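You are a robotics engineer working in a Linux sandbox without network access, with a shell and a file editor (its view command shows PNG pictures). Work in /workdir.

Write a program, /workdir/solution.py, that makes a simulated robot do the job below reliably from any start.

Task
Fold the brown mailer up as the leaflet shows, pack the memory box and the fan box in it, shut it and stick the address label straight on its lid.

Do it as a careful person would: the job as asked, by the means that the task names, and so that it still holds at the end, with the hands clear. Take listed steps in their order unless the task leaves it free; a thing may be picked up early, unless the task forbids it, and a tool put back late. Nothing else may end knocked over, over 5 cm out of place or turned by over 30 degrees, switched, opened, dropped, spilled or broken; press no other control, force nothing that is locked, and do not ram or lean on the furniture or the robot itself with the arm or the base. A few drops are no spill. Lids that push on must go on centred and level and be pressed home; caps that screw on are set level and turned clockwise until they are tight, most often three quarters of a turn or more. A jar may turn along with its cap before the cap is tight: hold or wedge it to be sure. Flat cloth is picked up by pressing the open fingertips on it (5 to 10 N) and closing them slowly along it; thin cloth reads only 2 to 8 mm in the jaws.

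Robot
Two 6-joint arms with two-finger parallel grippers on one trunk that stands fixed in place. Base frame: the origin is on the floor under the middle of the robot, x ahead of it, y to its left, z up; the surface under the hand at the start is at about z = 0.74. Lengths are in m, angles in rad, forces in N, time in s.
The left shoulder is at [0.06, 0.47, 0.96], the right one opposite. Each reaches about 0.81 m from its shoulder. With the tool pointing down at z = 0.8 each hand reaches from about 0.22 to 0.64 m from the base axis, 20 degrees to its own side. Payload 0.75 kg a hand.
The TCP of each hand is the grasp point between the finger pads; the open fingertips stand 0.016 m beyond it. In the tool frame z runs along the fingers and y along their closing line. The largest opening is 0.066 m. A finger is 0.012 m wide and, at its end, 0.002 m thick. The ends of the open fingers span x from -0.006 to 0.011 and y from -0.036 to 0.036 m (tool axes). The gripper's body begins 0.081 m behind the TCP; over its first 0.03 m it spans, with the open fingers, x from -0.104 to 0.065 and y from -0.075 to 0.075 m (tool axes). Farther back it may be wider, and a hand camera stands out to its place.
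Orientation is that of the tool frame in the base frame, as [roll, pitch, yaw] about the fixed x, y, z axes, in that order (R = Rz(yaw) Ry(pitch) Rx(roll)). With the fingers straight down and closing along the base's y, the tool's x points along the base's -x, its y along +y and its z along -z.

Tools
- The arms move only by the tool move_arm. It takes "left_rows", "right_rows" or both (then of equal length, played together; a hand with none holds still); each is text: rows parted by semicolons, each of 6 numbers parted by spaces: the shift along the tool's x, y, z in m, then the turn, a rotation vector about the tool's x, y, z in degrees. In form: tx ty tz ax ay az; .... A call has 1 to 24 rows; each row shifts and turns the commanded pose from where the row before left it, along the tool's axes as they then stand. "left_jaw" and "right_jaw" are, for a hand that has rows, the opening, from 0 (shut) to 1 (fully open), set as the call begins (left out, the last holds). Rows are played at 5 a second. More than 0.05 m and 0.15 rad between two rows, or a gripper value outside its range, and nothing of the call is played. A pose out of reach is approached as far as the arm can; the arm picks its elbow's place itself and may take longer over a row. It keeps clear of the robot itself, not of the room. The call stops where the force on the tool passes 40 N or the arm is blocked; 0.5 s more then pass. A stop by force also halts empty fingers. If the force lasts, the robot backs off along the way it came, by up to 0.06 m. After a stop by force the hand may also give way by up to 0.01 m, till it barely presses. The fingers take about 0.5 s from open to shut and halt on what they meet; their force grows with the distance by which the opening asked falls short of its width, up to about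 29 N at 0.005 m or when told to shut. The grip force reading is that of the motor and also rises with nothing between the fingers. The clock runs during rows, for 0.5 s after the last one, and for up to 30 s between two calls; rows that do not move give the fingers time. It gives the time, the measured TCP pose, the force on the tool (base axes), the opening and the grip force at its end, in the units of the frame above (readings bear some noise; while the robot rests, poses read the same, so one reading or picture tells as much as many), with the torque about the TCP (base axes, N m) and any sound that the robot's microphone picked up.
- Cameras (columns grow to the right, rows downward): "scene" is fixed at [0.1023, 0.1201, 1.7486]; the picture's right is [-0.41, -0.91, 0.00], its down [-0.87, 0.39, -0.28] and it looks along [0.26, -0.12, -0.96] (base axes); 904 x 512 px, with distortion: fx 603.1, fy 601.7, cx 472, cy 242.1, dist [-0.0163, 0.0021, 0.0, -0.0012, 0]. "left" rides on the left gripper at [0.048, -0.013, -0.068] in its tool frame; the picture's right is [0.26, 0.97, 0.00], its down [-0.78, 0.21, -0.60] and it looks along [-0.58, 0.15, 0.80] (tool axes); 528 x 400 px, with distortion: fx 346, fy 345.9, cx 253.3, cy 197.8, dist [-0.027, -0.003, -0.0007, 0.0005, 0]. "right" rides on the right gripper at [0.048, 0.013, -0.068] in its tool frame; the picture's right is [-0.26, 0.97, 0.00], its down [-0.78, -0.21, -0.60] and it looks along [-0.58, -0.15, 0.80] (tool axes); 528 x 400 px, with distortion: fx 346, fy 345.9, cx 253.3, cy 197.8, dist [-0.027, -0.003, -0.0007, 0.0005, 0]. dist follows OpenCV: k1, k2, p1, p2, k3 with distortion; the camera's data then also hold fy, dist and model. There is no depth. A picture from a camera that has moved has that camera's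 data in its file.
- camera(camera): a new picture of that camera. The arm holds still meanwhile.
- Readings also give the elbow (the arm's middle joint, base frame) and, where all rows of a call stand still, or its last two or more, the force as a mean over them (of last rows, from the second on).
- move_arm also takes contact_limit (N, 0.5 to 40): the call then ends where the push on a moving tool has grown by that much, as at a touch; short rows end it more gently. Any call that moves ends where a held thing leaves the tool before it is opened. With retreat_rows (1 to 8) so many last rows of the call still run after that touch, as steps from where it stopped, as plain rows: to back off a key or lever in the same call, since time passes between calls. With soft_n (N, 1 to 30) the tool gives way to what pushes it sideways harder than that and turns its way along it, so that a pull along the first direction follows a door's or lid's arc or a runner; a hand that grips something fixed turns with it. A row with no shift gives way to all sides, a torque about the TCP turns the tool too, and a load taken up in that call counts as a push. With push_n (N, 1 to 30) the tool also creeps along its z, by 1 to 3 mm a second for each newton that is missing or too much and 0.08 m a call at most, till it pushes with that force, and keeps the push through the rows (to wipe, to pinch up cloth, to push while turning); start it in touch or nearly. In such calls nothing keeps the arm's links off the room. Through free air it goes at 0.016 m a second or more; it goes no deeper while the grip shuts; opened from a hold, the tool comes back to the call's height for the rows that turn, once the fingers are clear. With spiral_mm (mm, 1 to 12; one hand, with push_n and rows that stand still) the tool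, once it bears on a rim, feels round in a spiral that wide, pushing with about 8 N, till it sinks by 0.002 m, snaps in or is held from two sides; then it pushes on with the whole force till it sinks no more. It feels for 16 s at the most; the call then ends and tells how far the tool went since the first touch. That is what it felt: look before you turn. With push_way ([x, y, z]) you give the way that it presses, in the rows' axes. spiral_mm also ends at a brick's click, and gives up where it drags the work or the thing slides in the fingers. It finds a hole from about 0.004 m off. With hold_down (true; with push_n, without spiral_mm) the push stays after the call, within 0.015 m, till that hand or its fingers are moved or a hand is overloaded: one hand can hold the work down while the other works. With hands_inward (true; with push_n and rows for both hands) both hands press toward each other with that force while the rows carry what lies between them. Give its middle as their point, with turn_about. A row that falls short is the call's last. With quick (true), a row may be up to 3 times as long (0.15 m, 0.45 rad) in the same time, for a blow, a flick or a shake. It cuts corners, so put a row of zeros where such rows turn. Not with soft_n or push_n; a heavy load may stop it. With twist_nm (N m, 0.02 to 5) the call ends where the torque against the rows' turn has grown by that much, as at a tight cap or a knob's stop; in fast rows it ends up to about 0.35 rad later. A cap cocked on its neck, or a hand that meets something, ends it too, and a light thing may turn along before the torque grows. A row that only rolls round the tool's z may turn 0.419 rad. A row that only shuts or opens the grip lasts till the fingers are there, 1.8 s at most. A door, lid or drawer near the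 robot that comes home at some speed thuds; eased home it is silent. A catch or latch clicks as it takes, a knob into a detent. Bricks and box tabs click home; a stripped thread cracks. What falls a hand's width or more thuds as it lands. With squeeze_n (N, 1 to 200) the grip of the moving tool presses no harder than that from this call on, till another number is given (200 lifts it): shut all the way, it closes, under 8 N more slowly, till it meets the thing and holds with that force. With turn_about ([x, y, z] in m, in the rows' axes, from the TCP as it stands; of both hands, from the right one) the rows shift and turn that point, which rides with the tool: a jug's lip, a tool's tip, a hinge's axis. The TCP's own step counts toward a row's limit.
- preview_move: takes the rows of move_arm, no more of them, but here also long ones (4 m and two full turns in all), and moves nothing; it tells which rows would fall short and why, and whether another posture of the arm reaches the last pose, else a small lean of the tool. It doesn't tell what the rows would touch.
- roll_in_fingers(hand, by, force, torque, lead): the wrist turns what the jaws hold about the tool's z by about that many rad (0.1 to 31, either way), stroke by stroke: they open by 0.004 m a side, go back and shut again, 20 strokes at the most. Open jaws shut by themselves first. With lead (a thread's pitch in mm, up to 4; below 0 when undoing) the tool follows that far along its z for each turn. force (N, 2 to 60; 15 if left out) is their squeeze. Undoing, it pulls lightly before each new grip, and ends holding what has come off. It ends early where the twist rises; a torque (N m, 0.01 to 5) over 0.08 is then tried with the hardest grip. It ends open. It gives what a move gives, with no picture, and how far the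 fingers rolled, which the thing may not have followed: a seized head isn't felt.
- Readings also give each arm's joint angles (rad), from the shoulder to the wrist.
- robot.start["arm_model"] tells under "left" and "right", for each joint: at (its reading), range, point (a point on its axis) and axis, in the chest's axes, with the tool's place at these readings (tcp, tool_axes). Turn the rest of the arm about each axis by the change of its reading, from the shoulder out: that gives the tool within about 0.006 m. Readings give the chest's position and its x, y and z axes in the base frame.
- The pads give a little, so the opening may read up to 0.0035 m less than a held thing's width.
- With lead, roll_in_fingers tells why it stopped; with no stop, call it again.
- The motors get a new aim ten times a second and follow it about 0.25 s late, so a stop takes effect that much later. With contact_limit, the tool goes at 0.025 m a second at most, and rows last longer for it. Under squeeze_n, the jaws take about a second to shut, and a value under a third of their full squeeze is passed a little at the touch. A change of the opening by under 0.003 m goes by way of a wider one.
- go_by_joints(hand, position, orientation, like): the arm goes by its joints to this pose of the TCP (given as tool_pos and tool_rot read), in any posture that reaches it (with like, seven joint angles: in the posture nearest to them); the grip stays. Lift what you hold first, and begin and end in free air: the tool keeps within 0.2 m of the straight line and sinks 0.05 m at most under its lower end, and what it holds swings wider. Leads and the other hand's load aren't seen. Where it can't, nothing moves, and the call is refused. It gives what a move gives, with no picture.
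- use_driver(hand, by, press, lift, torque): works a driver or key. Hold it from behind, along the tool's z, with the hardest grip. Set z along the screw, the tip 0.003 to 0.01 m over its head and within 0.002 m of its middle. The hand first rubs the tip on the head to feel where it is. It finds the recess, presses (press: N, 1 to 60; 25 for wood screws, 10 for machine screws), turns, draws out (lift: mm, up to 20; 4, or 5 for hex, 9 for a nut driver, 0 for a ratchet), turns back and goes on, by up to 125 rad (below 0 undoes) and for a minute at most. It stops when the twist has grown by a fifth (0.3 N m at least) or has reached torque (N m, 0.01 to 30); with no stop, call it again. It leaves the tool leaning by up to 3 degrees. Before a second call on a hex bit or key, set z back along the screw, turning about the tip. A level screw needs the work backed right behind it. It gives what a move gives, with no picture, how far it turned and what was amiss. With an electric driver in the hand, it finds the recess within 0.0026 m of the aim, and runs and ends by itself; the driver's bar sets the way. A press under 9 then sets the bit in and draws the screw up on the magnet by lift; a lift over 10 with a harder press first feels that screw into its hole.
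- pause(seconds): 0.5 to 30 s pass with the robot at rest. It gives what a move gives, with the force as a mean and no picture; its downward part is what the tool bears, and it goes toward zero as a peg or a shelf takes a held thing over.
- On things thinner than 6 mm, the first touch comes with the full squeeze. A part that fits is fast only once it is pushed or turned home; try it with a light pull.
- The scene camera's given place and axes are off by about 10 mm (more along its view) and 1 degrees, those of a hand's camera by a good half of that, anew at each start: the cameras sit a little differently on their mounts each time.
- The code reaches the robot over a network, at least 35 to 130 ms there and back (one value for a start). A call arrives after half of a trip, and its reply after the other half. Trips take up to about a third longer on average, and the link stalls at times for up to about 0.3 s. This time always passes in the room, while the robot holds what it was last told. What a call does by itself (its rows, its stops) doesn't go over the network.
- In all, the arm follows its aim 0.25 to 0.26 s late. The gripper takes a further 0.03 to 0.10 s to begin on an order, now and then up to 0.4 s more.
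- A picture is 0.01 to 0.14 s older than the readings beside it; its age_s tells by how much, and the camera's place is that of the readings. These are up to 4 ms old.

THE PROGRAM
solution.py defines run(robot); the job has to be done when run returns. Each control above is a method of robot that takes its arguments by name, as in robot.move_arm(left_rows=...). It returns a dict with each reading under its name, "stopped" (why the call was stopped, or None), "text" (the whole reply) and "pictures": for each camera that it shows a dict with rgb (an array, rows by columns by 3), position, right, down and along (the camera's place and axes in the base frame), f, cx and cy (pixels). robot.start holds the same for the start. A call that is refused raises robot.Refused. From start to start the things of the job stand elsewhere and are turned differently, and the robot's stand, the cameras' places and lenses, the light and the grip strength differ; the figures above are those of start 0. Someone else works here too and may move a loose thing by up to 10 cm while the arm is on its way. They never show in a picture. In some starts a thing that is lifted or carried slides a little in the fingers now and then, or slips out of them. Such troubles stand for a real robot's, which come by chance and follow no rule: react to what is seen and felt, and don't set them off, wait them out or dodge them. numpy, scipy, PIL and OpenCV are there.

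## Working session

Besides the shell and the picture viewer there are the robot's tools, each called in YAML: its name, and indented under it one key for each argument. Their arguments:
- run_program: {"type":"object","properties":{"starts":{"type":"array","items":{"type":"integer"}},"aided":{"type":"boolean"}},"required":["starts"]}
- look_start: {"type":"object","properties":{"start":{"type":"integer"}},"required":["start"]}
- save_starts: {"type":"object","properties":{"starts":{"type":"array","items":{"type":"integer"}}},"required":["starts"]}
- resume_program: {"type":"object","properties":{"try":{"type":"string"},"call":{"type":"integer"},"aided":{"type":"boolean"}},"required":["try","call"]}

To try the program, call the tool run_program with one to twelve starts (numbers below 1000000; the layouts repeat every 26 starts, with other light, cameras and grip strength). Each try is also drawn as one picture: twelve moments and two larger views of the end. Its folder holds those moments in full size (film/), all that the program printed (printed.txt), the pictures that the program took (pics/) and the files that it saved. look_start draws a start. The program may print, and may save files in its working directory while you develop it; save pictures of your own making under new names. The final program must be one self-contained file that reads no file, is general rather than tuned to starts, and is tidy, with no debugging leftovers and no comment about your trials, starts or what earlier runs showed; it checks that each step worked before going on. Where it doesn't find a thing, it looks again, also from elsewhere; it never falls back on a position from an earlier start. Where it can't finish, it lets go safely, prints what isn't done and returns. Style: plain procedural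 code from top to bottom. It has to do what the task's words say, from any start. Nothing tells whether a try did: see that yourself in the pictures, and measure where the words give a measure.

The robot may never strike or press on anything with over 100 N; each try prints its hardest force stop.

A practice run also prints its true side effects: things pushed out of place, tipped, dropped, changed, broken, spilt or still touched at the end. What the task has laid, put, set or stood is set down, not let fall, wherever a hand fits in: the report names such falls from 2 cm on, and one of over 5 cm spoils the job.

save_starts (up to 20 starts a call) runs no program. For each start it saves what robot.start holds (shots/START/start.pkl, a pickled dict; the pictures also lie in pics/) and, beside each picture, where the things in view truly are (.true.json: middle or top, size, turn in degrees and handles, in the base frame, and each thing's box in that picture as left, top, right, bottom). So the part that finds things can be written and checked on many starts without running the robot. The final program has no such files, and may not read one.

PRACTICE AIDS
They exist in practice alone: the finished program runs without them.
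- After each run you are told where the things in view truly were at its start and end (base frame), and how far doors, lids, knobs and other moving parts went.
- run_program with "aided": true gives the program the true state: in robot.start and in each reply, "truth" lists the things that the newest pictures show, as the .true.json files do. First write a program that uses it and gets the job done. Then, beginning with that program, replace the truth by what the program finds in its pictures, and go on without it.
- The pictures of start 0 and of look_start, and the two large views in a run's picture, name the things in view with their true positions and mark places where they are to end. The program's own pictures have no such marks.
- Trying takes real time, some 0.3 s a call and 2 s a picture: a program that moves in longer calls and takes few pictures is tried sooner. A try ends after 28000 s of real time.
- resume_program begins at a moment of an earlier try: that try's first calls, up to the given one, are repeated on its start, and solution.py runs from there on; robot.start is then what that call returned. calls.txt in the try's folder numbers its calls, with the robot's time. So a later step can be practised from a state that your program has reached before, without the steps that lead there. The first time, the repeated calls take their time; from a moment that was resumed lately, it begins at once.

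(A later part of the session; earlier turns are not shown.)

run_program:
  starts: [232,233,234,235,236,237,238,239,240,241,242,243]
  aided: true

```text
start 232: the program ran to its end; ended at 1748 s after 866 calls; force stops 0; side effects: none; picture: runs/087_start232/film.png
truly, at the start (base frame, m): brown mailer middle [0.417, 0.27, 0.741], turned -67.0 degrees; memory box middle [0.383, -0.01, 0.748], turned 140.0 degrees; brown mailer inside top [0.42, 0.271, 0.743], turned -67.0 degrees; fan box middle [0.524, -0.045, 0.751], turned 158.0 degrees; address label middle [0.417, -0.18, 0.815], turned -87.0 degrees; brown mailer front wall middle [0.334, 0.234, 0.741], turned to 0.0 degrees (shut 90.0, open 0.0); brown mailer left outer wall middle [0.366, 0.387, 0.741], turned to -0.0 degrees (shut 90.0, open 0.0); brown mailer left front ear middle [0.289, 0.34, 0.741], turned to -0.0 degrees (shut 90.0, open 0.0); brown mailer back wall middle [0.5, 0.306, 0.741], turned to -0.0 degrees (shut 90.0, open 0.0); brown mailer left wall top middle [0.351, 0.421, 0.741], turned to 0.0 degrees (shut 90.0, open 0.0); brown mailer left back ear middle [0.453, 0.411, 0.741], turned to 0.0 degrees (shut 90.0, open 0.0); brown mailer left inner wall middle [0.336, 0.455, 0.741], turned to 0.0 degrees (shut 90.0, open 0.0); brown mailer right front ear middle [0.381, 0.129, 0.741], turned to -0.0 degrees (shut 90.0, open 0.0); brown mailer right outer wall middle [0.468, 0.153, 0.741], turned to -0.0 degrees (shut 90.0, open 0.0); label feeder middle [0.443, -0.178, 0.777], turned -87.0 degrees; brown mailer right back ear middle [0.544, 0.2, 0.741], turned to 0.0 degrees (shut 90.0, open 0.0)
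truly, at the end (base frame, m): address label middle [0.393, 0.143, 0.809], turned -72.0 degrees; brown mailer lid middle [0.391, 0.167, 0.807], turned to 93.5 degrees (shut 90.0, open 0.0); brown mailer right wall top middle [0.415, 0.08, 0.809], turned to 94.7 degrees (shut 90.0, open 0.0); brown mailer left wall top middle [0.361, 0.253, 0.809], turned to 91.2 degrees (shut 90.0, open 0.0); brown mailer right lid wing middle [0.416, 0.09, 0.782], turned to 92.0 degrees (shut 90.0, open 0.0); brown mailer tuck flap middle [0.338, 0.151, 0.774], turned to 85.8 degrees (shut 90.0, open 0.0); brown mailer front wall middle [0.332, 0.149, 0.775], turned to 85.3 degrees (shut 90.0, open 0.0); brown mailer right inner wall middle [0.414, 0.084, 0.775], turned to 84.7 degrees (shut 90.0, open 0.0); brown mailer right front ear middle [0.383, 0.07, 0.776], turned to 89.5 degrees (shut 90.0, open 0.0); brown mailer right outer wall middle [0.416, 0.077, 0.776], turned to 89.6 degrees (shut 90.0, open 0.0); brown mailer back wall middle [0.443, 0.184, 0.776], turned to 88.9 degrees (shut 90.0, open 0.0); brown mailer left lid wing middle [0.368, 0.244, 0.782], turned to 95.0 degrees (shut 90.0, open 0.0); brown mailer left inner wall middle [0.362, 0.249, 0.776], turned to 88.1 degrees (shut 90.0, open 0.0); brown mailer left front ear middle [0.329, 0.242, 0.776], turned to 89.5 degrees (shut 90.0, open 0.0); brown mailer left outer wall middle [0.36, 0.256, 0.776], turned to 89.6 degrees (shut 90.0, open 0.0); brown mailer left back ear middle [0.392, 0.262, 0.775], turned to 89.5 degrees (shut 90.0, open 0.0)
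truly, parts that move: brown mailer front wall turns from 90 (shut) to 0 (open) degrees: 0 at the start, 0 to 145.1 on the way, 85.3 at the end; brown mailer left outer wall turns from 90 (shut) to 0 (open) degrees: -0 at the start, -0.5 to 90.4 on the way, 89.6 at the end; brown mailer left front ear turns from 90 (shut) to 0 (open) degrees: -0 at the start, -19.4 to 138.6 on the way, 89.5 at the end; brown mailer back wall turns from 90 (shut) to 0 (open) degrees: -0 at the start, -0.1 to 146.7 on the way, 88.9 at the end; brown mailer left wall top turns from 90 (shut) to 0 (open) degrees: 0 at the start, -0.9 to 96.7 on the way, 91.2 at the end; brown mailer left back ear turns from 90 (shut) to 0 (open) degrees: 0 at the start, -24.7 to 145.7 on the way, 89.5 at the end; brown mailer left inner wall turns from 90 (shut) to 0 (open) degrees: 0 at the start, 0 to 110.2 on the way, 88.1 at the end; brown mailer right front ear turns from 90 (shut) to 0 (open) degrees: -0 at the start, -19.4 to 150 on the way, 89.5 at the end

start 233: the program ran to its end; ended at 1581 s after 816 calls; force stops 0; side effects: none; picture: runs/087_start233/film.png
truly, at the start (base frame, m): brown mailer middle [0.404, 0.244, 0.741], turned -95.0 degrees; memory box middle [0.479, -0.156, 0.748], turned 93.0 degrees; brown mailer inside top [0.408, 0.244, 0.743], turned -95.0 degrees; fan box middle [0.366, -0.147, 0.751], turned 158.0 degrees; address label middle [0.394, -0.305, 0.815], turned -93.0 degrees; brown mailer front wall middle [0.314, 0.251, 0.741], turned to 0.0 degrees (shut 90.0, open 0.0); brown mailer right front ear middle [0.306, 0.137, 0.741], turned to -0.0 degrees (shut 90.0, open 0.0); brown mailer right outer wall middle [0.393, 0.117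, 0.741], turned to -0.0 degrees (shut 90.0, open 0.0); brown mailer right wall top middle [0.39, 0.08, 0.741], turned to 0.0 degrees (shut 90.0, open 0.0); brown mailer back wall middle [0.494, 0.236, 0.741], turned to -0.0 degrees (shut 90.0, open 0.0); brown mailer right back ear middle [0.483, 0.122, 0.741], turned to 0.0 degrees (shut 90.0, open 0.0); brown mailer left front ear middle [0.325, 0.366, 0.741], turned to -0.0 degrees (shut 90.0, open 0.0); brown mailer right inner wall middle [0.387, 0.043, 0.741], turned to 0.0 degrees (shut 90.0, open 0.0); brown mailer left outer wall middle [0.415, 0.371, 0.741], turned to -0.0 degrees (shut 90.0, open 0.0); brown mailer left back ear middle [0.502, 0.351, 0.741], turned to 0.0 degrees (shut 90.0, open 0.0); label feeder middle [0.42, -0.306, 0.777], turned -93.0 degrees
truly, at the end (base frame, m): address label middle [0.398, 0.141, 0.809], turned -73.0 degrees; brown mailer lid middle [0.395, 0.164, 0.807], turned to 94.5 degrees (shut 90.0, open 0.0); label feeder middle [0.42, -0.306, 0.777], turned -93.0 degrees; brown mailer right wall top middle [0.417, 0.076, 0.809], turned to 94.6 degrees (shut 90.0, open 0.0); brown mailer left wall top middle [0.366, 0.249, 0.809], turned to 92.5 degrees (shut 90.0, open 0.0); brown mailer right lid wing middle [0.419, 0.088, 0.782], turned to 95.6 degrees (shut 90.0, open 0.0); brown mailer back wall middle [0.447, 0.179, 0.776], turned to 87.9 degrees (shut 90.0, open 0.0); brown mailer tuck flap middle [0.341, 0.148, 0.774], turned to 84.7 degrees (shut 90.0, open 0.0); brown mailer front wall middle [0.335, 0.146, 0.775], turned to 85.2 degrees (shut 90.0, open 0.0); brown mailer left lid wing middle [0.374, 0.241, 0.782], turned to 95.2 degrees (shut 90.0, open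 0.0); brown mailer right inner wall middle [0.416, 0.08, 0.776], turned to 84.8 degrees (shut 90.0, open 0.0); brown mailer right outer wall middle [0.418, 0.073, 0.776], turned to 89.6 degrees (shut 90.0, open 0.0); brown mailer right back ear middle [0.448, 0.085, 0.775], turned to 89.5 degrees (shut 90.0, open 0.0); brown mailer right front ear middle [0.384, 0.067, 0.776], turned to 89.5 degrees (shut 90.0, open 0.0); brown mailer left inner wall middle [0.367, 0.246, 0.776], turned to 86.9 degrees (shut 90.0, open 0.0); brown mailer left outer wall middle [0.365, 0.253, 0.776], turned to 89.6 degrees (shut 90.0, open 0.0)
truly, parts that move: brown mailer front wall turns from 90 (shut) to 0 (open) degrees: 0 at the start, 0 to 144.3 on the way, 85.2 at the end; brown mailer right front ear turns from 90 (shut) to 0 (open) degrees: -0 at the start, -17.4 to 148.3 on the way, 89.5 at the end; brown mailer right outer wall turns from 90 (shut) to 0 (open) degrees: -0 at the start, -3.9 to 90.4 on the way, 89.6 at the end; brown mailer right wall top turns from 90 (shut) to 0 (open) degrees: 0 at the start, -0.6 to 96.8 on the way, 94.6 at the end; brown mailer back wall turns from 90 (shut) to 0 (open) degrees: -0 at the start, -0.1 to 144.6 on the way, 87.9 at the end; brown mailer right back ear turns from 90 (shut) to 0 (open) degrees: 0 at the start, -7.2 to 142.8 on the way, 89.5 at the end; brown mailer left front ear turns from 90 (shut) to 0 (open) degrees: -0 at the start, -17.4 to 138.2 on the way, 89.5 at the end; brown mailer right inner wall turns from 90 (shut) to 0 (open) degrees: 0 at the start, 0 to 111.4 on the way, 84.8 at the end

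start 234: the program ran to its end; ended at 1585 s after 816 calls; force stops 0; side effects: none; picture: runs/087_start234/film.png
truly, at the start (base frame, m): brown mailer middle [0.372, 0.244, 0.741], turned -90.0 degrees; memory box middle [0.349, -0.075, 0.748], turned 179.0 degrees; brown mailer inside top [0.376, 0.244, 0.743], turned -90.0 degrees; fan box middle [0.486, -0.017, 0.751], turned 91.0 degrees; address label middle [0.357, -0.228, 0.815], turned -115.0 degrees; brown mailer back wall middle [0.463, 0.244, 0.741], turned to -0.0 degrees (shut 90.0, open 0.0); brown mailer left back ear middle [0.461, 0.359, 0.741], turned to 0.0 degrees (shut 90.0, open 0.0); brown mailer left outer wall middle [0.372, 0.371, 0.741], turned to -0.0 degrees (shut 90.0, open 0.0); label feeder middle [0.381, -0.24, 0.777], turned -115.0 degrees; brown mailer left wall top middle [0.372, 0.408, 0.741], turned to 0.0 degrees (shut 90.0, open 0.0); brown mailer right inner wall middle [0.373, 0.042, 0.741], turned to 0.0 degrees (shut 90.0, open 0.0); brown mailer front wall middle [0.282, 0.243, 0.741], turned to 0.0 degrees (shut 90.0, open 0.0); brown mailer left front ear middle [0.283, 0.358, 0.741], turned to -0.0 degrees (shut 90.0, open 0.0); brown mailer lid middle [0.552, 0.244, 0.741], turned to -0.0 degrees (shut 90.0, open 0.0); brown mailer left lid wing middle [0.551, 0.351, 0.741], turned to 0.0 degrees (shut 90.0, open 0.0); brown mailer left inner wall middle [0.372, 0.445, 0.741], turned to 0.0 degrees (shut 90.0, open 0.0)
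truly, at the end (base frame, m): address label middle [0.381, 0.145, 0.809], turned -75.0 degrees; brown mailer lid middle [0.381, 0.167, 0.807], turned to 94.8 degrees (shut 90.0, open 0.0); brown mailer left wall top middle [0.353, 0.253, 0.809], turned to 92.8 degrees (shut 90.0, open 0.0); brown mailer right wall top middle [0.4, 0.079, 0.809], turned to 94.6 degrees (shut 90.0, open 0.0); brown mailer back wall middle [0.432, 0.181, 0.776], turned to 87.6 degrees (shut 90.0, open 0.0); brown mailer tuck flap middle [0.326, 0.152, 0.774], turned to 84.4 degrees (shut 90.0, open 0.0); brown mailer right lid wing middle [0.403, 0.09, 0.782], turned to 95.0 degrees (shut 90.0, open 0.0); brown mailer front wall middle [0.32, 0.15, 0.775], turned to 86.0 degrees (shut 90.0, open 0.0); brown mailer left inner wall middle [0.354, 0.249, 0.776], turned to 86.6 degrees (shut 90.0, open 0.0); brown mailer left outer wall middle [0.352, 0.256, 0.776], turned to 89.6 degrees (shut 90.0, open 0.0); brown mailer right inner wall middle [0.399, 0.082, 0.775], turned to 84.7 degrees (shut 90.0, open 0.0); label feeder middle [0.381, -0.24, 0.777], turned -116.0 degrees; brown mailer left front ear middle [0.32, 0.244, 0.776], turned to 89.5 degrees (shut 90.0, open 0.0); brown mailer right back ear middle [0.432, 0.088, 0.775], turned to 89.5 degrees (shut 90.0, open 0.0); brown mailer right outer wall middle [0.401, 0.076, 0.776], turned to 89.6 degrees (shut 90.0, open 0.0); brown mailer right front ear middle [0.368, 0.07, 0.776], turned to 89.5 degrees (shut 90.0, open 0.0)
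truly, parts that move: brown mailer back wall turns from 90 (shut) to 0 (open) degrees: -0 at the start, -0.1 to 151.8 on the way, 87.6 at the end; brown mailer left back ear turns from 90 (shut) to 0 (open) degrees: 0 at the start, -43 to 143.8 on the way, 89.5 at the end; brown mailer left outer wall turns from 90 (shut) to 0 (open) degrees: -0 at the start, -0.5 to 90.4 on the way, 89.6 at the end; brown mailer left wall top turns from 90 (shut) to 0 (open) degrees: 0 at the start, -0.9 to 95 on the way, 92.8 at the end; brown mailer right inner wall turns from 90 (shut) to 0 (open) degrees: 0 at the start, 0 to 111.5 on the way, 84.7 at the end; brown mailer front wall turns from 90 (shut) to 0 (open) degrees: 0 at the start, 0 to 145.8 on the way, 86 at the end; brown mailer left front ear turns from 90 (shut) to 0 (open) degrees: -0 at the start, -21.3 to 138.2 on the way, 89.5 at the end; brown mailer lid turns from 90 (shut) to 0 (open) degrees: -0 at the start, -17.2 to 94.9 on the way, 94.8 at the end

start 235: the program ran to its end; ended at 1692 s after 850 calls; force stops 0; side effects: none; picture: runs/087_start235/film.png
truly, at the start (base frame, m): brown mailer middle [0.364, 0.248, 0.741], turned -72.0 degrees; memory box middle [0.339, -0.088, 0.748], turned -11.0 degrees; brown mailer inside top [0.368, 0.249, 0.743], turned -72.0 degrees; fan box middle [0.404, -0.174, 0.751], turned 10.0 degrees; address label middle [0.389, -0.307, 0.815], turned -99.0 degrees; brown mailer right outer wall middle [0.404, 0.127, 0.741], turned to -0.0 degrees (shut 90.0, open 0.0); brown mailer right wall top middle [0.416, 0.091, 0.741], turned to 0.0 degrees (shut 90.0, open 0.0); brown mailer right front ear middle [0.316, 0.11, 0.741],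 turned to -0.0 degrees (shut 90.0, open 0.0); brown mailer right back ear middle [0.485, 0.167, 0.741], turned to 0.0 degrees (shut 90.0, open 0.0); brown mailer front wall middle [0.278, 0.219, 0.741], turned to 0.0 degrees (shut 90.0, open 0.0); brown mailer right inner wall middle [0.428, 0.056, 0.741], turned to 0.0 degrees (shut 90.0, open 0.0); brown mailer back wall middle [0.45, 0.276, 0.741], turned to -0.0 degrees (shut 90.0, open 0.0); brown mailer right lid wing middle [0.568, 0.203, 0.741], turned to 0.0 degrees (shut 90.0, open 0.0); brown mailer lid middle [0.534, 0.304, 0.741], turned to -0.0 degrees (shut 90.0, open 0.0); brown mailer left outer wall middle [0.324, 0.368, 0.741], turned to -0.0 degrees (shut 90.0, open 0.0); brown mailer left front ear middle [0.243, 0.328, 0.741], turned to -0.0 degrees (shut 90.0, open 0.0)
truly, at the end (base frame, m): address label middle [0.399, 0.143, 0.808], turned -74.0 degrees; brown mailer lid middle [0.397, 0.169, 0.807], turned to 97.1 degrees (shut 90.0, open 0.0); brown mailer right wall top middle [0.417, 0.081, 0.809], turned to 94.7 degrees (shut 90.0, open 0.0); brown mailer left wall top middle [0.364, 0.254, 0.809], turned to 92.3 degrees (shut 90.0, open 0.0); brown mailer right lid wing middle [0.421, 0.093, 0.782], turned to 95.7 degrees (shut 90.0, open 0.0); brown mailer tuck flap middle [0.342, 0.153, 0.774], turned to 81.8 degrees (shut 90.0, open 0.0); brown mailer front wall middle [0.334, 0.15, 0.775], turned to 85.3 degrees (shut 90.0, open 0.0); label feeder middle [0.414, -0.311, 0.777], turned -99.0 degrees; brown mailer right inner wall middle [0.415, 0.084, 0.775], turned to 84.6 degrees (shut 90.0, open 0.0); brown mailer back wall middle [0.447, 0.184, 0.776], turned to 85.3 degrees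 (shut 90.0, open 0.0); brown mailer right front ear middle [0.384, 0.071, 0.776], turned to 89.5 degrees (shut 90.0, open 0.0); brown mailer right outer wall middle [0.417, 0.077, 0.776], turned to 89.6 degrees (shut 90.0, open 0.0); brown mailer left lid wing middle [0.375, 0.246, 0.782], turned to 94.5 degrees (shut 90.0, open 0.0); brown mailer right back ear middle [0.449, 0.091, 0.776], turned to 89.5 degrees (shut 90.0, open 0.0); brown mailer left inner wall middle [0.366, 0.25, 0.776], turned to 87.1 degrees (shut 90.0, open 0.0); brown mailer left front ear middle [0.332, 0.244, 0.776], turned to 89.5 degrees (shut 90.0, open 0.0)
truly, parts that move: brown mailer right outer wall turns from 90 (shut) to 0 (open) degrees: -0 at the start, -3.5 to 90.4 on the way, 89.6 at the end; brown mailer right wall top turns from 90 (shut) to 0 (open) degrees: 0 at the start, -0.5 to 97.2 on the way, 94.7 at the end; brown mailer right front ear turns from 90 (shut) to 0 (open) degrees: -0 at the start, -18.2 to 149.1 on the way, 89.5 at the end; brown mailer right back ear turns from 90 (shut) to 0 (open) degrees: 0 at the start, -37.3 to 140.5 on the way, 89.5 at the end; brown mailer front wall turns from 90 (shut) to 0 (open) degrees: 0 at the start, 0 to 144.6 on the way, 85.3 at the end; brown mailer right inner wall turns from 90 (shut) to 0 (open) degrees: 0 at the start, 0 to 110.6 on the way, 84.6 at the end; brown mailer back wall turns from 90 (shut) to 0 (open) degrees: -0 at the start, -0.1 to 150.4 on the way, 85.3 at the end; brown mailer right lid wing turns from 90 (shut) to 0 (open) degrees: 0 at the start, 0 to 161.2 on the way, 95.7 at the end

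start 236: the program ran to its end; ended at 1652 s after 833 calls; force stops 0; side effects: none; picture: runs/087_start236/film.png
truly, at the start (base frame, m): brown mailer middle [0.467, 0.465, 0.741], turned -115.0 degrees; memory box middle [0.49, 0.183, 0.748], turned 59.0 degrees; brown mailer inside top [0.471, 0.463, 0.743], turned -115.0 degrees; fan box middle [0.455, 0.036, 0.751], turned 28.0 degrees; address label middle [0.409, -0.125, 0.815], turned -90.0 degrees; brown mailer right front ear middle [0.338, 0.398, 0.741], turned to -0.0 degrees (shut 90.0, open 0.0); brown mailer right outer wall middle [0.414, 0.349, 0.741], turned to -0.0 degrees (shut 90.0, open 0.0); brown mailer right wall top middle [0.398, 0.315, 0.741], turned to 0.0 degrees (shut 90.0, open 0.0); brown mailer front wall middle [0.385, 0.503, 0.741], turned to 0.0 degrees (shut 90.0, open 0.0); brown mailer right inner wall middle [0.382, 0.282, 0.741], turned to 0.0 degrees (shut 90.0, open 0.0); label feeder middle [0.435, -0.125, 0.777], turned -90.0 degrees; brown mailer right back ear middle [0.5, 0.323, 0.741], turned to 0.0 degrees (shut 90.0, open 0.0); brown mailer back wall middle [0.549, 0.426, 0.741], turned to -0.0 degrees (shut 90.0, open 0.0); brown mailer left front ear middle [0.435, 0.607, 0.741], turned to -0.0 degrees (shut 90.0, open 0.0); brown mailer left outer wall middle [0.521, 0.58, 0.741], turned to -0.0 degrees (shut 90.0, open 0.0); brown mailer right lid wing middle [0.585, 0.292, 0.741], turned to 0.0 degrees (shut 90.0, open 0.0)
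truly, at the end (base frame, m): address label middle [0.408, 0.163, 0.809], turned -78.0 degrees; brown mailer lid middle [0.403, 0.184, 0.807], turned to 92.7 degrees (shut 90.0, open 0.0); brown mailer right wall top middle [0.419, 0.095, 0.809], turned to 94.7 degrees (shut 90.0, open 0.0); brown mailer left wall top middle [0.384, 0.273, 0.809], turned to 92.5 degrees (shut 90.0, open 0.0); brown mailer right lid wing middle [0.42, 0.106, 0.782], turned to 94.8 degrees (shut 90.0, open 0.0); brown mailer tuck flap middle [0.349, 0.174, 0.774], turned to 86.7 degrees (shut 90.0, open 0.0); brown mailer front wall middle [0.343, 0.173, 0.775], turned to 85.5 degrees (shut 90.0, open 0.0); brown mailer right inner wall middle [0.418, 0.099, 0.775], turned to 84.6 degrees (shut 90.0, open 0.0); brown mailer back wall middle [0.457, 0.195, 0.776], turned to 89.7 degrees (shut 90.0, open 0.0); brown mailer right front ear middle [0.386, 0.089, 0.776], turned to 89.5 degrees (shut 90.0, open 0.0); brown mailer right outer wall middle [0.42, 0.092, 0.776], turned to 89.6 degrees (shut 90.0, open 0.0); brown mailer left inner wall middle [0.385, 0.269, 0.776], turned to 86.9 degrees (shut 90.0, open 0.0); brown mailer left front ear middle [0.351, 0.266, 0.776], turned to 89.5 degrees (shut 90.0, open 0.0); brown mailer left outer wall middle [0.384, 0.276, 0.776], turned to 89.6 degrees (shut 90.0, open 0.0); label feeder middle [0.435, -0.125, 0.777], turned -90.0 degrees; mailer leaflet middle [0.73, -0.036, 0.873], turned -90.0 degrees
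truly, parts that move: brown mailer right front ear turns from 90 (shut) to 0 (open) degrees: -0 at the start, -18.9 to 148 on the way, 89.5 at the end; brown mailer right outer wall turns from 90 (shut) to 0 (open) degrees: -0 at the start, -5.2 to 90.4 on the way, 89.6 at the end; brown mailer right wall top turns from 90 (shut) to 0 (open) degrees: 0 at the start, -0.5 to 98.2 on the way, 94.7 at the end; brown mailer front wall turns from 90 (shut) to 0 (open) degrees: 0 at the start, 0 to 144.9 on the way, 85.5 at the end; brown mailer right inner wall turns from 90 (shut) to 0 (open) degrees: 0 at the start, 0 to 101.5 on the way, 84.6 at the end; brown mailer right back ear turns from 90 (shut) to 0 (open) degrees: 0 at the start, -29.4 to 142 on the way, 89.5 at the end; brown mailer back wall turns from 90 (shut) to 0 (open) degrees: -0 at the start, -0.1 to 151 on the way, 89.7 at the end; brown mailer left front ear turns from 90 (shut) to 0 (open) degrees: -0 at the start, -18.9 to 138.2 on the way, 89.5 at the end

start 237: the program ran to its end; ended at 1699 s after 885 calls; force stops 0; side effects: none; picture: runs/087_start237/film.png
truly, at the start (base frame, m): brown mailer middle [0.366, 0.288, 0.741], turned -98.0 degrees; memory box middle [0.394, -0.054, 0.748], turned 11.0 degrees; brown mailer inside top [0.37, 0.288, 0.743], turned -98.0 degrees; fan box middle [0.432, -0.137, 0.751], turned -2.0 degrees; address label middle [0.365, -0.246, 0.815], turned -85.0 degrees; brown mailer back wall middle [0.456, 0.276, 0.741], turned to -0.0 degrees (shut 90.0, open 0.0); brown mailer right outer wall middle [0.349, 0.162, 0.741], turned to -0.0 degrees (shut 90.0, open 0.0); brown mailer front wall middle [0.277, 0.301, 0.741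], turned to -0.0 degrees (shut 90.0, open 0.0); brown mailer right back ear middle [0.439, 0.162, 0.741], turned to 0.0 degrees (shut 90.0, open 0.0); brown mailer right front ear middle [0.262, 0.187, 0.741], turned to -0.0 degrees (shut 90.0, open 0.0); brown mailer right wall top middle [0.344, 0.125, 0.741], turned to 0.0 degrees (shut 90.0, open 0.0); brown mailer left outer wall middle [0.384, 0.415, 0.741], turned to -0.0 degrees (shut 90.0, open 0.0); brown mailer left back ear middle [0.471, 0.39, 0.741], turned to 0.0 degrees (shut 90.0, open 0.0); brown mailer lid middle [0.544, 0.264, 0.741], turned to -0.0 degrees (shut 90.0, open 0.0); brown mailer right inner wall middle [0.339, 0.089, 0.741], turned to 0.0 degrees (shut 90.0, open 0.0); brown mailer left front ear middle [0.294, 0.415, 0.741], turned to -0.0 degrees (shut 90.0, open 0.0)
truly, at the end (base frame, m): address label middle [0.375, 0.144, 0.81], turned -76.0 degrees; brown mailer lid middle [0.365, 0.163, 0.808], turned to 90.1 degrees (shut 90.0, open 0.0); brown mailer right wall top middle [0.387, 0.075, 0.809], turned to 92.8 degrees (shut 90.0, open 0.0); brown mailer right lid wing middle [0.385, 0.086, 0.783], turned to 94.8 degrees (shut 90.0, open 0.0); brown mailer left wall top middle [0.343, 0.25, 0.809], turned to 92.1 degrees (shut 90.0, open 0.0); brown mailer tuck flap middle [0.312, 0.149, 0.777], turned to 89.3 degrees (shut 90.0, open 0.0); brown mailer front wall middle [0.307, 0.148, 0.775], turned to 84.7 degrees (shut 90.0, open 0.0); brown mailer back wall middle [0.419, 0.176, 0.776], turned to 91.1 degrees (shut 90.0, open 0.0); brown mailer right inner wall middle [0.386, 0.079, 0.776], turned to 86.6 degrees (shut 90.0, open 0.0); brown mailer right outer wall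 middle [0.388, 0.072, 0.776], turned to 89.6 degrees (shut 90.0, open 0.0); brown mailer right front ear middle [0.354, 0.067, 0.776], turned to 89.5 degrees (shut 90.0, open 0.0); brown mailer left lid wing middle [0.346, 0.241, 0.783], turned to 94.0 degrees (shut 90.0, open 0.0); brown mailer left inner wall middle [0.344, 0.246, 0.776], turned to 87.3 degrees (shut 90.0, open 0.0); brown mailer left front ear middle [0.309, 0.242, 0.776], turned to 89.5 degrees (shut 90.0, open 0.0); brown mailer left outer wall middle [0.342, 0.253, 0.776], turned to 89.6 degrees (shut 90.0, open 0.0); label feeder middle [0.391, -0.244, 0.777], turned -85.0 degrees
truly, parts that move: brown mailer back wall turns from 90 (shut) to 0 (open) degrees: -0 at the start, -0.1 to 150.1 on the way, 91.1 at the end; brown mailer right outer wall turns from 90 (shut) to 0 (open) degrees: -0 at the start, -1.4 to 90.4 on the way, 89.6 at the end; brown mailer front wall turns from 90 (shut) to 0 (open) degrees: -0 at the start, -0 to 144.9 on the way, 84.7 at the end; brown mailer right back ear turns from 90 (shut) to 0 (open) degrees: 0 at the start, -24.7 to 139.5 on the way, 89.5 at the end; brown mailer right front ear turns from 90 (shut) to 0 (open) degrees: -0 at the start, -18.7 to 145.8 on the way, 89.5 at the end; brown mailer right wall top turns from 90 (shut) to 0 (open) degrees: 0 at the start, -0.5 to 98.2 on the way, 92.8 at the end; brown mailer left outer wall turns from 90 (shut) to 0 (open) degrees: -0 at the start, -0.4 to 90.4 on the way, 89.6 at the end; brown mailer left back ear turns from 90 (shut) to 0 (open) degrees: 0 at the start, -35.9 to 143.8 on the way, 89.5 at the end

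start 238: the program ran to its end; ended at 1705 s after 871 calls; force stops 0; side effects: none; picture: runs/087_start238/film.png
truly, at the start (base frame, m): brown mailer middle [0.346, 0.212, 0.741], turned -74.0 degrees; memory box middle [0.476, -0.024, 0.748], turned -115.0 degrees; brown mailer inside top [0.35, 0.213, 0.743], turned -74.0 degrees; fan box middle [0.322, -0.039, 0.751], turned -88.0 degrees; address label middle [0.425, -0.197, 0.815], turned -103.0 degrees; label feeder middle [0.451, -0.203, 0.777], turned -103.0 degrees; brown mailer right inner wall middle [0.402, 0.018, 0.742], turned to 0.0 degrees (shut 90.0, open 0.0); brown mailer right wall top middle [0.392, 0.053, 0.742], turned to -0.0 degrees (shut 90.0, open 0.0); brown mailer right front ear middle [0.292, 0.076, 0.742], turned to 0.0 degrees (shut 90.0, open 0.0); brown mailer right outer wall middle [0.381, 0.089, 0.742], turned to 0.0 degrees (shut 90.0, open 0.0); brown mailer left outer wall middle [0.31, 0.334, 0.742], turned to 0.0 degrees (shut 90.0, open 0.0); mailer leaflet middle [0.639, -0.085, 0.873], turned -90.0 degrees; brown mailer back wall middle [0.433, 0.237, 0.741], turned to 0.0 degrees (shut 90.0, open 0.0); brown mailer front wall middle [0.259, 0.186, 0.741], turned to -0.0 degrees (shut 90.0, open 0.0); brown mailer left back ear middle [0.399, 0.347, 0.741], turned to 0.0 degrees (shut 90.0, open 0.0); brown mailer left front ear middle [0.228, 0.297, 0.741], turned to 0.0 degrees (shut 90.0, open 0.0)
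truly, at the end (base frame, m): address label middle [0.394, 0.142, 0.809], turned -75.0 degrees; brown mailer lid middle [0.389, 0.166, 0.807], turned to 91.3 degrees (shut 90.0, open 0.0); brown mailer right wall top middle [0.413, 0.079, 0.809], turned to 94.3 degrees (shut 90.0, open 0.0); brown mailer left wall top middle [0.365, 0.252, 0.809], turned to 92.5 degrees (shut 90.0, open 0.0); brown mailer tuck flap middle [0.337, 0.151, 0.774], turned to 88.2 degrees (shut 90.0, open 0.0); brown mailer front wall middle [0.332, 0.15, 0.775], turned to 85.2 degrees (shut 90.0, open 0.0); brown mailer right lid wing middle [0.412, 0.089, 0.782], turned to 94.6 degrees (shut 90.0, open 0.0); brown mailer left lid wing middle [0.369, 0.243, 0.782], turned to 95.0 degrees (shut 90.0, open 0.0); brown mailer back wall middle [0.443, 0.18, 0.776], turned to 91.1 degrees (shut 90.0, open 0.0); brown mailer right inner wall middle [0.412, 0.082, 0.776], turned to 85.0 degrees (shut 90.0, open 0.0); brown mailer right front ear middle [0.38, 0.07, 0.776], turned to 89.5 degrees (shut 90.0, open 0.0); brown mailer right outer wall middle [0.414, 0.075, 0.776], turned to 89.6 degrees (shut 90.0, open 0.0); brown mailer left inner wall middle [0.366, 0.249, 0.776], turned to 86.9 degrees (shut 90.0, open 0.0); brown mailer left front ear middle [0.332, 0.243, 0.776], turned to 89.5 degrees (shut 90.0, open 0.0); brown mailer left outer wall middle [0.364, 0.256, 0.776], turned to 89.6 degrees (shut 90.0, open 0.0); label feeder middle [0.451, -0.202, 0.777], turned -103.0 degrees
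truly, parts that move: brown mailer right inner wall turns from 90 (shut) to 0 (open) degrees: 0 at the start, 0 to 110.6 on the way, 85 at the end; brown mailer right wall top turns from 90 (shut) to 0 (open) degrees: -0 at the start, -0.4 to 96.9 on the way, 94.3 at the end; brown mailer right front ear turns from 90 (shut) to 0 (open) degrees: 0 at the start, -17.5 to 149.3 on the way, 89.5 at the end; brown mailer right outer wall turns from 90 (shut) to 0 (open) degrees: 0 at the start, -5.1 to 90.4 on the way, 89.6 at the end; brown mailer left outer wall turns from 90 (shut) to 0 (open) degrees: 0 at the start, -0.7 to 90.4 on the way, 89.6 at the end; brown mailer back wall turns from 90 (shut) to 0 (open) degrees: 0 at the start, -0.1 to 149.6 on the way, 91.1 at the end; brown mailer front wall turns from 90 (shut) to 0 (open) degrees: -0 at the start, -0 to 144.4 on the way, 85.2 at the end; brown mailer left back ear turns from 90 (shut) to 0 (open) degrees: 0 at the start, -34 to 142.9 on the way, 89.5 at the end

start 239: the program ran to its end; ended at 1638 s after 835 calls; force stops 2, the hardest at 49 N; side effects: none; picture: runs/087_start239/film.png
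truly, at the start (base frame, m): brown mailer middle [0.384, 0.199, 0.741], turned -90.0 degrees; memory box middle [0.37, -0.095, 0.748], turned 172.0 degrees; brown mailer inside top [0.388, 0.199, 0.743], turned -90.0 degrees; fan box middle [0.366, -0.207, 0.751], turned -177.0 degrees; address label middle [0.323, -0.324, 0.815], turned -87.0 degrees; brown mailer right front ear middle [0.295, 0.084, 0.741], turned to -0.0 degrees (shut 90.0, open 0.0); brown mailer right outer wall middle [0.384, 0.071, 0.741], turned to -0.0 degrees (shut 90.0, open 0.0); brown mailer front wall middle [0.294, 0.199, 0.741], turned to 0.0 degrees (shut 90.0, open 0.0); brown mailer right wall top middle [0.384, 0.034, 0.741], turned to 0.0 degrees (shut 90.0, open 0.0); brown mailer right inner wall middle [0.384, -0.003, 0.741], turned to 0.0 degrees (shut 90.0, open 0.0); brown mailer right back ear middle [0.473, 0.084, 0.741], turned to 0.0 degrees (shut 90.0, open 0.0); brown mailer back wall middle [0.475, 0.199, 0.741], turned to -0.0 degrees (shut 90.0, open 0.0); brown mailer left front ear middle [0.295, 0.314, 0.741], turned to -0.0 degrees (shut 90.0, open 0.0); brown mailer left outer wall middle [0.384, 0.326, 0.741], turned to -0.0 degrees (shut 90.0, open 0.0); mailer leaflet middle [0.572, -0.164, 0.873], turned -92.0 degrees; label feeder middle [0.349, -0.323, 0.777], turned -87.0 degrees
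truly, at the end (base frame, m): address label middle [0.403, 0.146, 0.809], turned -72.0 degrees; brown mailer right wall top middle [0.42, 0.08, 0.809], turned to 94.7 degrees (shut 90.0, open 0.0); brown mailer lid middle [0.396, 0.167, 0.807], turned to 94.4 degrees (shut 90.0, open 0.0); brown mailer right lid wing middle [0.422, 0.092, 0.782], turned to 95.3 degrees (shut 90.0, open 0.0); label feeder middle [0.351, -0.323, 0.777], turned -87.0 degrees; brown mailer right inner wall middle [0.419, 0.084, 0.775], turned to 84.7 degrees (shut 90.0, open 0.0); brown mailer right outer wall middle [0.422, 0.077, 0.776], turned to 89.6 degrees (shut 90.0, open 0.0); brown mailer right back ear middle [0.451, 0.091, 0.775], turned to 89.5 degrees (shut 90.0, open 0.0); brown mailer right front ear middle [0.388, 0.07, 0.776], turned to 89.5 degrees (shut 90.0, open 0.0); brown mailer back wall middle [0.447, 0.184, 0.776], turned to 88.0 degrees (shut 90.0, open 0.0); brown mailer tuck flap middle [0.342, 0.149, 0.774], turned to 84.9 degrees (shut 90.0, open 0.0); brown mailer left wall top middle [0.363, 0.252, 0.809], turned to 92.2 degrees (shut 90.0, open 0.0); brown mailer front wall middle [0.336, 0.147, 0.775], turned to 85.2 degrees (shut 90.0, open 0.0); brown mailer left lid wing middle [0.371, 0.243, 0.782], turned to 95.2 degrees (shut 90.0, open 0.0); brown mailer left inner wall middle [0.364, 0.248, 0.776], turned to 87.2 degrees (shut 90.0, open 0.0); brown mailer left back ear middle [0.394, 0.262, 0.775], turned to 89.5 degrees (shut 90.0, open 0.0)
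truly, parts that move: brown mailer right front ear turns from 90 (shut) to 0 (open) degrees: -0 at the start, -19.8 to 147.8 on the way, 89.5 at the end; brown mailer right outer wall turns from 90 (shut) to 0 (open) degrees: -0 at the start, -3.1 to 90.4 on the way, 89.6 at the end; brown mailer front wall turns from 90 (shut) to 0 (open) degrees: 0 at the start, 0 to 145.2 on the way, 85.2 at the end; brown mailer right wall top turns from 90 (shut) to 0 (open) degrees: 0 at the start, -0.5 to 97 on the way, 94.7 at the end; brown mailer right inner wall turns from 90 (shut) to 0 (open) degrees: 0 at the start, 0 to 111.3 on the way, 84.7 at the end; brown mailer right back ear turns from 90 (shut) to 0 (open) degrees: 0 at the start, -29.6 to 141.6 on the way, 89.5 at the end; brown mailer back wall turns from 90 (shut) to 0 (open) degrees: -0 at the start, -0.1 to 151.5 on the way, 88 at the end; brown mailer left front ear turns from 90 (shut) to 0 (open) degrees: -0 at the start, -19.8 to 140.8 on the way, 89.5 at the end

start 240: the program ran to its end; ended at 1688 s after 845 calls; force stops 0; side effects: none; picture: runs/087_start240/film.png
truly, at the start (base frame, m): brown mailer middle [0.408, 0.241, 0.741], turned -68.0 degrees; memory box middle [0.493, -0.076, 0.748], turned -44.0 degrees; brown mailer inside top [0.412, 0.243, 0.743], turned -68.0 degrees; fan box middle [0.365, -0.134, 0.751], turned 62.0 degrees; address label middle [0.419, -0.286, 0.815], turned -128.0 degrees; brown mailer front wall middle [0.325, 0.207, 0.741], turned to 0.0 degrees (shut 90.0, open 0.0); brown mailer right front ear middle [0.37, 0.101, 0.741], turned to -0.0 degrees (shut 90.0, open 0.0); brown mailer right outer wall middle [0.457,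 0.123, 0.741], turned to -0.0 degrees (shut 90.0, open 0.0); brown mailer left front ear middle [0.282, 0.314, 0.741], turned to -0.0 degrees (shut 90.0, open 0.0); brown mailer back wall middle [0.492, 0.276, 0.741], turned to -0.0 degrees (shut 90.0, open 0.0); brown mailer right wall top middle [0.471, 0.089, 0.741], turned to 0.0 degrees (shut 90.0, open 0.0); brown mailer left outer wall middle [0.36, 0.359, 0.741], turned to -0.0 degrees (shut 90.0, open 0.0); brown mailer right back ear middle [0.534, 0.169, 0.741], turned to 0.0 degrees (shut 90.0, open 0.0); label feeder middle [0.439, -0.303, 0.777], turned -128.0 degrees; brown mailer right inner wall middle [0.485, 0.055, 0.741], turned to 0.0 degrees (shut 90.0, open 0.0); brown mailer left wall top middle [0.346, 0.394, 0.741], turned to 0.0 degrees (shut 90.0, open 0.0)
truly, at the end (base frame, m): brown mailer middle [0.379, 0.166, 0.741], turned -75.0 degrees; address label middle [0.386, 0.145, 0.809], turned -75.0 degrees; brown mailer lid middle [0.38, 0.166, 0.807], turned to 91.6 degrees (shut 90.0, open 0.0); brown mailer right wall top middle [0.403, 0.079, 0.809], turned to 94.5 degrees (shut 90.0, open 0.0); brown mailer left wall top middle [0.356, 0.253, 0.809], turned to 92.6 degrees (shut 90.0, open 0.0); brown mailer right lid wing middle [0.402, 0.089, 0.782], turned to 94.1 degrees (shut 90.0, open 0.0); brown mailer tuck flap middle [0.327, 0.152, 0.774], turned to 87.9 degrees (shut 90.0, open 0.0); brown mailer front wall middle [0.322, 0.15, 0.775], turned to 85.3 degrees (shut 90.0, open 0.0); brown mailer back wall middle [0.433, 0.181, 0.776], turned to 90.8 degrees (shut 90.0, open 0.0); brown mailer right inner wall middle [0.402, 0.083, 0.776], turned to 84.9 degrees (shut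 90.0, open 0.0); brown mailer left lid wing middle [0.36, 0.244, 0.782], turned to 94.1 degrees (shut 90.0, open 0.0); brown mailer right front ear middle [0.37, 0.07, 0.776], turned to 89.5 degrees (shut 90.0, open 0.0); brown mailer right outer wall middle [0.404, 0.076, 0.776], turned to 89.6 degrees (shut 90.0, open 0.0); label feeder middle [0.439, -0.303, 0.777], turned -128.0 degrees; brown mailer left inner wall middle [0.357, 0.249, 0.776], turned to 86.8 degrees (shut 90.0, open 0.0); brown mailer left front ear middle [0.323, 0.244, 0.776], turned to 89.5 degrees (shut 90.0, open 0.0)
truly, parts that move: brown mailer front wall turns from 90 (shut) to 0 (open) degrees: 0 at the start, 0 to 144.2 on the way, 85.3 at the end; brown mailer right front ear turns from 90 (shut) to 0 (open) degrees: -0 at the start, -17 to 151.7 on the way, 89.5 at the end; brown mailer right outer wall turns from 90 (shut) to 0 (open) degrees: -0 at the start, -1 to 90.4 on the way, 89.6 at the end; brown mailer left front ear turns from 90 (shut) to 0 (open) degrees: -0 at the start, -17 to 138.8 on the way, 89.5 at the end; brown mailer back wall turns from 90 (shut) to 0 (open) degrees: -0 at the start, -0.1 to 150.3 on the way, 90.8 at the end; brown mailer right wall top turns from 90 (shut) to 0 (open) degrees: 0 at the start, -0.5 to 96.3 on the way, 94.5 at the end; brown mailer left outer wall turns from 90 (shut) to 0 (open) degrees: -0 at the start, -0.5 to 90.4 on the way, 89.6 at the end; brown mailer right back ear turns from 90 (shut) to 0 (open) degrees: 0 at the start, -18.3 to 140.7 on the way, 89.5 at the end

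start 241: the program ran to its end; ended at 1649 s after 848 calls; force stops 0; side effects: none; picture: runs/087_start241/film.png
truly, at the start (base frame, m): brown mailer middle [0.473, 0.372, 0.741], turned -47.0 degrees; memory box middle [0.388, 0.113, 0.748], turned -60.0 degrees; brown mailer inside top [0.476, 0.374, 0.743], turned -47.0 degrees; fan box middle [0.354, -0.068, 0.751], turned 174.0 degrees; address label middle [0.415, -0.206, 0.815], turned -98.0 degrees; label feeder middle [0.44, -0.21, 0.777], turned -98.0 degrees; brown mailer left front ear middle [0.33, 0.394, 0.741], turned to -0.0 degrees (shut 90.0, open 0.0); brown mailer left outer wall middle [0.386, 0.464, 0.741], turned to -0.0 degrees (shut 90.0, open 0.0); brown mailer left wall top middle [0.36, 0.492, 0.741], turned to 0.0 degrees (shut 90.0, open 0.0); brown mailer front wall middle [0.408, 0.31, 0.741], turned to 0.0 degrees (shut 90.0, open 0.0); brown mailer left inner wall middle [0.335, 0.518, 0.741], turned to 0.0 degrees (shut 90.0, open 0.0); brown mailer left back ear middle [0.459, 0.517, 0.741], turned to 0.0 degrees (shut 90.0, open 0.0); brown mailer back wall middle [0.539, 0.434, 0.741], turned to -0.0 degrees (shut 90.0, open 0.0); mailer leaflet middle [0.682, -0.086, 0.873], turned -93.0 degrees; brown mailer right front ear middle [0.488, 0.227, 0.741], turned to -0.0 degrees (shut 90.0, open 0.0); brown mailer right outer wall middle [0.561, 0.279, 0.741], turned to -0.0 degrees (shut 90.0, open 0.0)
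truly, at the end (base frame, m): address label middle [0.388, 0.146, 0.809], turned -74.0 degrees; brown mailer lid middle [0.383, 0.166, 0.807], turned to 91.7 degrees (shut 90.0, open 0.0); brown mailer right wall top middle [0.406, 0.079, 0.809], turned to 94.4 degrees (shut 90.0, open 0.0); brown mailer right lid wing middle [0.406, 0.088, 0.782], turned to 92.9 degrees (shut 90.0, open 0.0); brown mailer left wall top middle [0.358, 0.252, 0.809], turned to 92.4 degrees (shut 90.0, open 0.0); brown mailer right inner wall middle [0.405, 0.082, 0.776], turned to 85.0 degrees (shut 90.0, open 0.0); brown mailer right outer wall middle [0.407, 0.075, 0.776], turned to 89.6 degrees (shut 90.0, open 0.0); brown mailer right front ear middle [0.373, 0.07, 0.776], turned to 89.5 degrees (shut 90.0, open 0.0); brown mailer tuck flap middle [0.33, 0.151, 0.774], turned to 87.7 degrees (shut 90.0, open 0.0); brown mailer front wall middle [0.325, 0.15, 0.775], turned to 85.3 degrees (shut 90.0, open 0.0); brown mailer back wall middle [0.436, 0.181, 0.776], turned to 90.7 degrees (shut 90.0, open 0.0); brown mailer left lid wing middle [0.362, 0.244, 0.782], turned to 93.1 degrees (shut 90.0, open 0.0); brown mailer left inner wall middle [0.359, 0.249, 0.776], turned to 87.0 degrees (shut 90.0, open 0.0); brown mailer left front ear middle [0.325, 0.243, 0.776], turned to 89.5 degrees (shut 90.0, open 0.0); brown mailer left outer wall middle [0.357, 0.256, 0.776], turned to 89.6 degrees (shut 90.0, open 0.0); label feeder middle [0.44, -0.21, 0.777], turned -98.0 degrees
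truly, parts that move: brown mailer left front ear turns from 90 (shut) to 0 (open) degrees: -0 at the start, -18.9 to 138.5 on the way, 89.5 at the end; brown mailer left outer wall turns from 90 (shut) to 0 (open) degrees: -0 at the start, -0.4 to 90.4 on the way, 89.6 at the end; brown mailer left wall top turns from 90 (shut) to 0 (open) degrees: 0 at the start, -1 to 95.1 on the way, 92.4 at the end; brown mailer front wall turns from 90 (shut) to 0 (open) degrees: 0 at the start, 0 to 144.9 on the way, 85.3 at the end; brown mailer left inner wall turns from 90 (shut) to 0 (open) degrees: 0 at the start, 0 to 110.3 on the way, 87 at the end; brown mailer left back ear turns from 90 (shut) to 0 (open) degrees: 0 at the start, -20.6 to 145.1 on the way, 89.5 at the end; brown mailer back wall turns from 90 (shut) to 0 (open) degrees: -0 at the start, -0.1 to 145.2 on the way, 90.7 at the end; brown mailer right front ear turns from 90 (shut) to 0 (open) degrees: -0 at the start, -18.9 to 152.5 on the way, 89.5 at the end

start 242: the program ran to its end; ended at 1624 s after 834 calls; force stops 0; side effects: none; picture: runs/087_start242/film.png
truly, at the start (base frame, m): brown mailer middle [0.467, 0.271, 0.741], turned -20.0 degrees; memory box middle [0.332, 0.123, 0.748], turned -8.0 degrees; brown mailer inside top [0.468, 0.275, 0.743], turned -20.0 degrees; fan box middle [0.409, -0.127, 0.751], turned 44.0 degrees; address label middle [0.337, -0.274, 0.815], turned -84.0 degrees; brown mailer left front ear middle [0.328, 0.227, 0.741], turned to -0.0 degrees (shut 90.0, open 0.0); brown mailer left outer wall middle [0.347, 0.315, 0.741], turned to -0.0 degrees (shut 90.0, open 0.0); brown mailer front wall middle [0.436, 0.186,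 0.741], turned to 0.0 degrees (shut 90.0, open 0.0); brown mailer left wall top middle [0.312, 0.327, 0.741], turned to 0.0 degrees (shut 90.0, open 0.0); label feeder middle [0.363, -0.271, 0.777], turned -84.0 degrees; mailer leaflet middle [0.603, -0.134, 0.873], turned -92.0 degrees; brown mailer left inner wall middle [0.277, 0.34, 0.741], turned to 0.0 degrees (shut 90.0, open 0.0); brown mailer left back ear middle [0.389, 0.394, 0.741], turned to 0.0 degrees (shut 90.0, open 0.0); brown mailer back wall middle [0.498, 0.356, 0.741], turned to -0.0 degrees (shut 90.0, open 0.0); brown mailer right front ear middle [0.544, 0.148, 0.741], turned to -0.0 degrees (shut 90.0, open 0.0); brown mailer right outer wall middle [0.587, 0.227, 0.741], turned to -0.0 degrees (shut 90.0, open 0.0)
truly, at the end (base frame, m): brown mailer middle [0.392, 0.157, 0.741], turned -71.0 degrees; address label middle [0.399, 0.135, 0.809], turned -70.0 degrees; brown mailer lid middle [0.393, 0.157, 0.807], turned to 92.1 degrees (shut 90.0, open 0.0); brown mailer right wall top middle [0.422, 0.072, 0.809], turned to 94.6 degrees (shut 90.0, open 0.0); label feeder middle [0.363, -0.271, 0.777], turned -84.0 degrees; brown mailer left wall top middle [0.363, 0.242, 0.809], turned to 92.5 degrees (shut 90.0, open 0.0); brown mailer right lid wing middle [0.421, 0.082, 0.782], turned to 94.8 degrees (shut 90.0, open 0.0); brown mailer tuck flap middle [0.342, 0.14, 0.774], turned to 87.4 degrees (shut 90.0, open 0.0); brown mailer front wall middle [0.336, 0.138, 0.775], turned to 85.8 degrees (shut 90.0, open 0.0); brown mailer back wall middle [0.445, 0.176, 0.776], turned to 90.3 degrees (shut 90.0, open 0.0); brown mailer left lid wing middle [0.368, 0.234, 0.782], turned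 to 94.0 degrees (shut 90.0, open 0.0); brown mailer right inner wall middle [0.42, 0.075, 0.775], turned to 84.8 degrees (shut 90.0, open 0.0); brown mailer right outer wall middle [0.423, 0.069, 0.776], turned to 89.6 degrees (shut 90.0, open 0.0); brown mailer right front ear middle [0.39, 0.061, 0.776], turned to 89.5 degrees (shut 90.0, open 0.0); brown mailer left inner wall middle [0.364, 0.239, 0.776], turned to 86.8 degrees (shut 90.0, open 0.0); brown mailer left front ear middle [0.331, 0.231, 0.776], turned to 89.5 degrees (shut 90.0, open 0.0)
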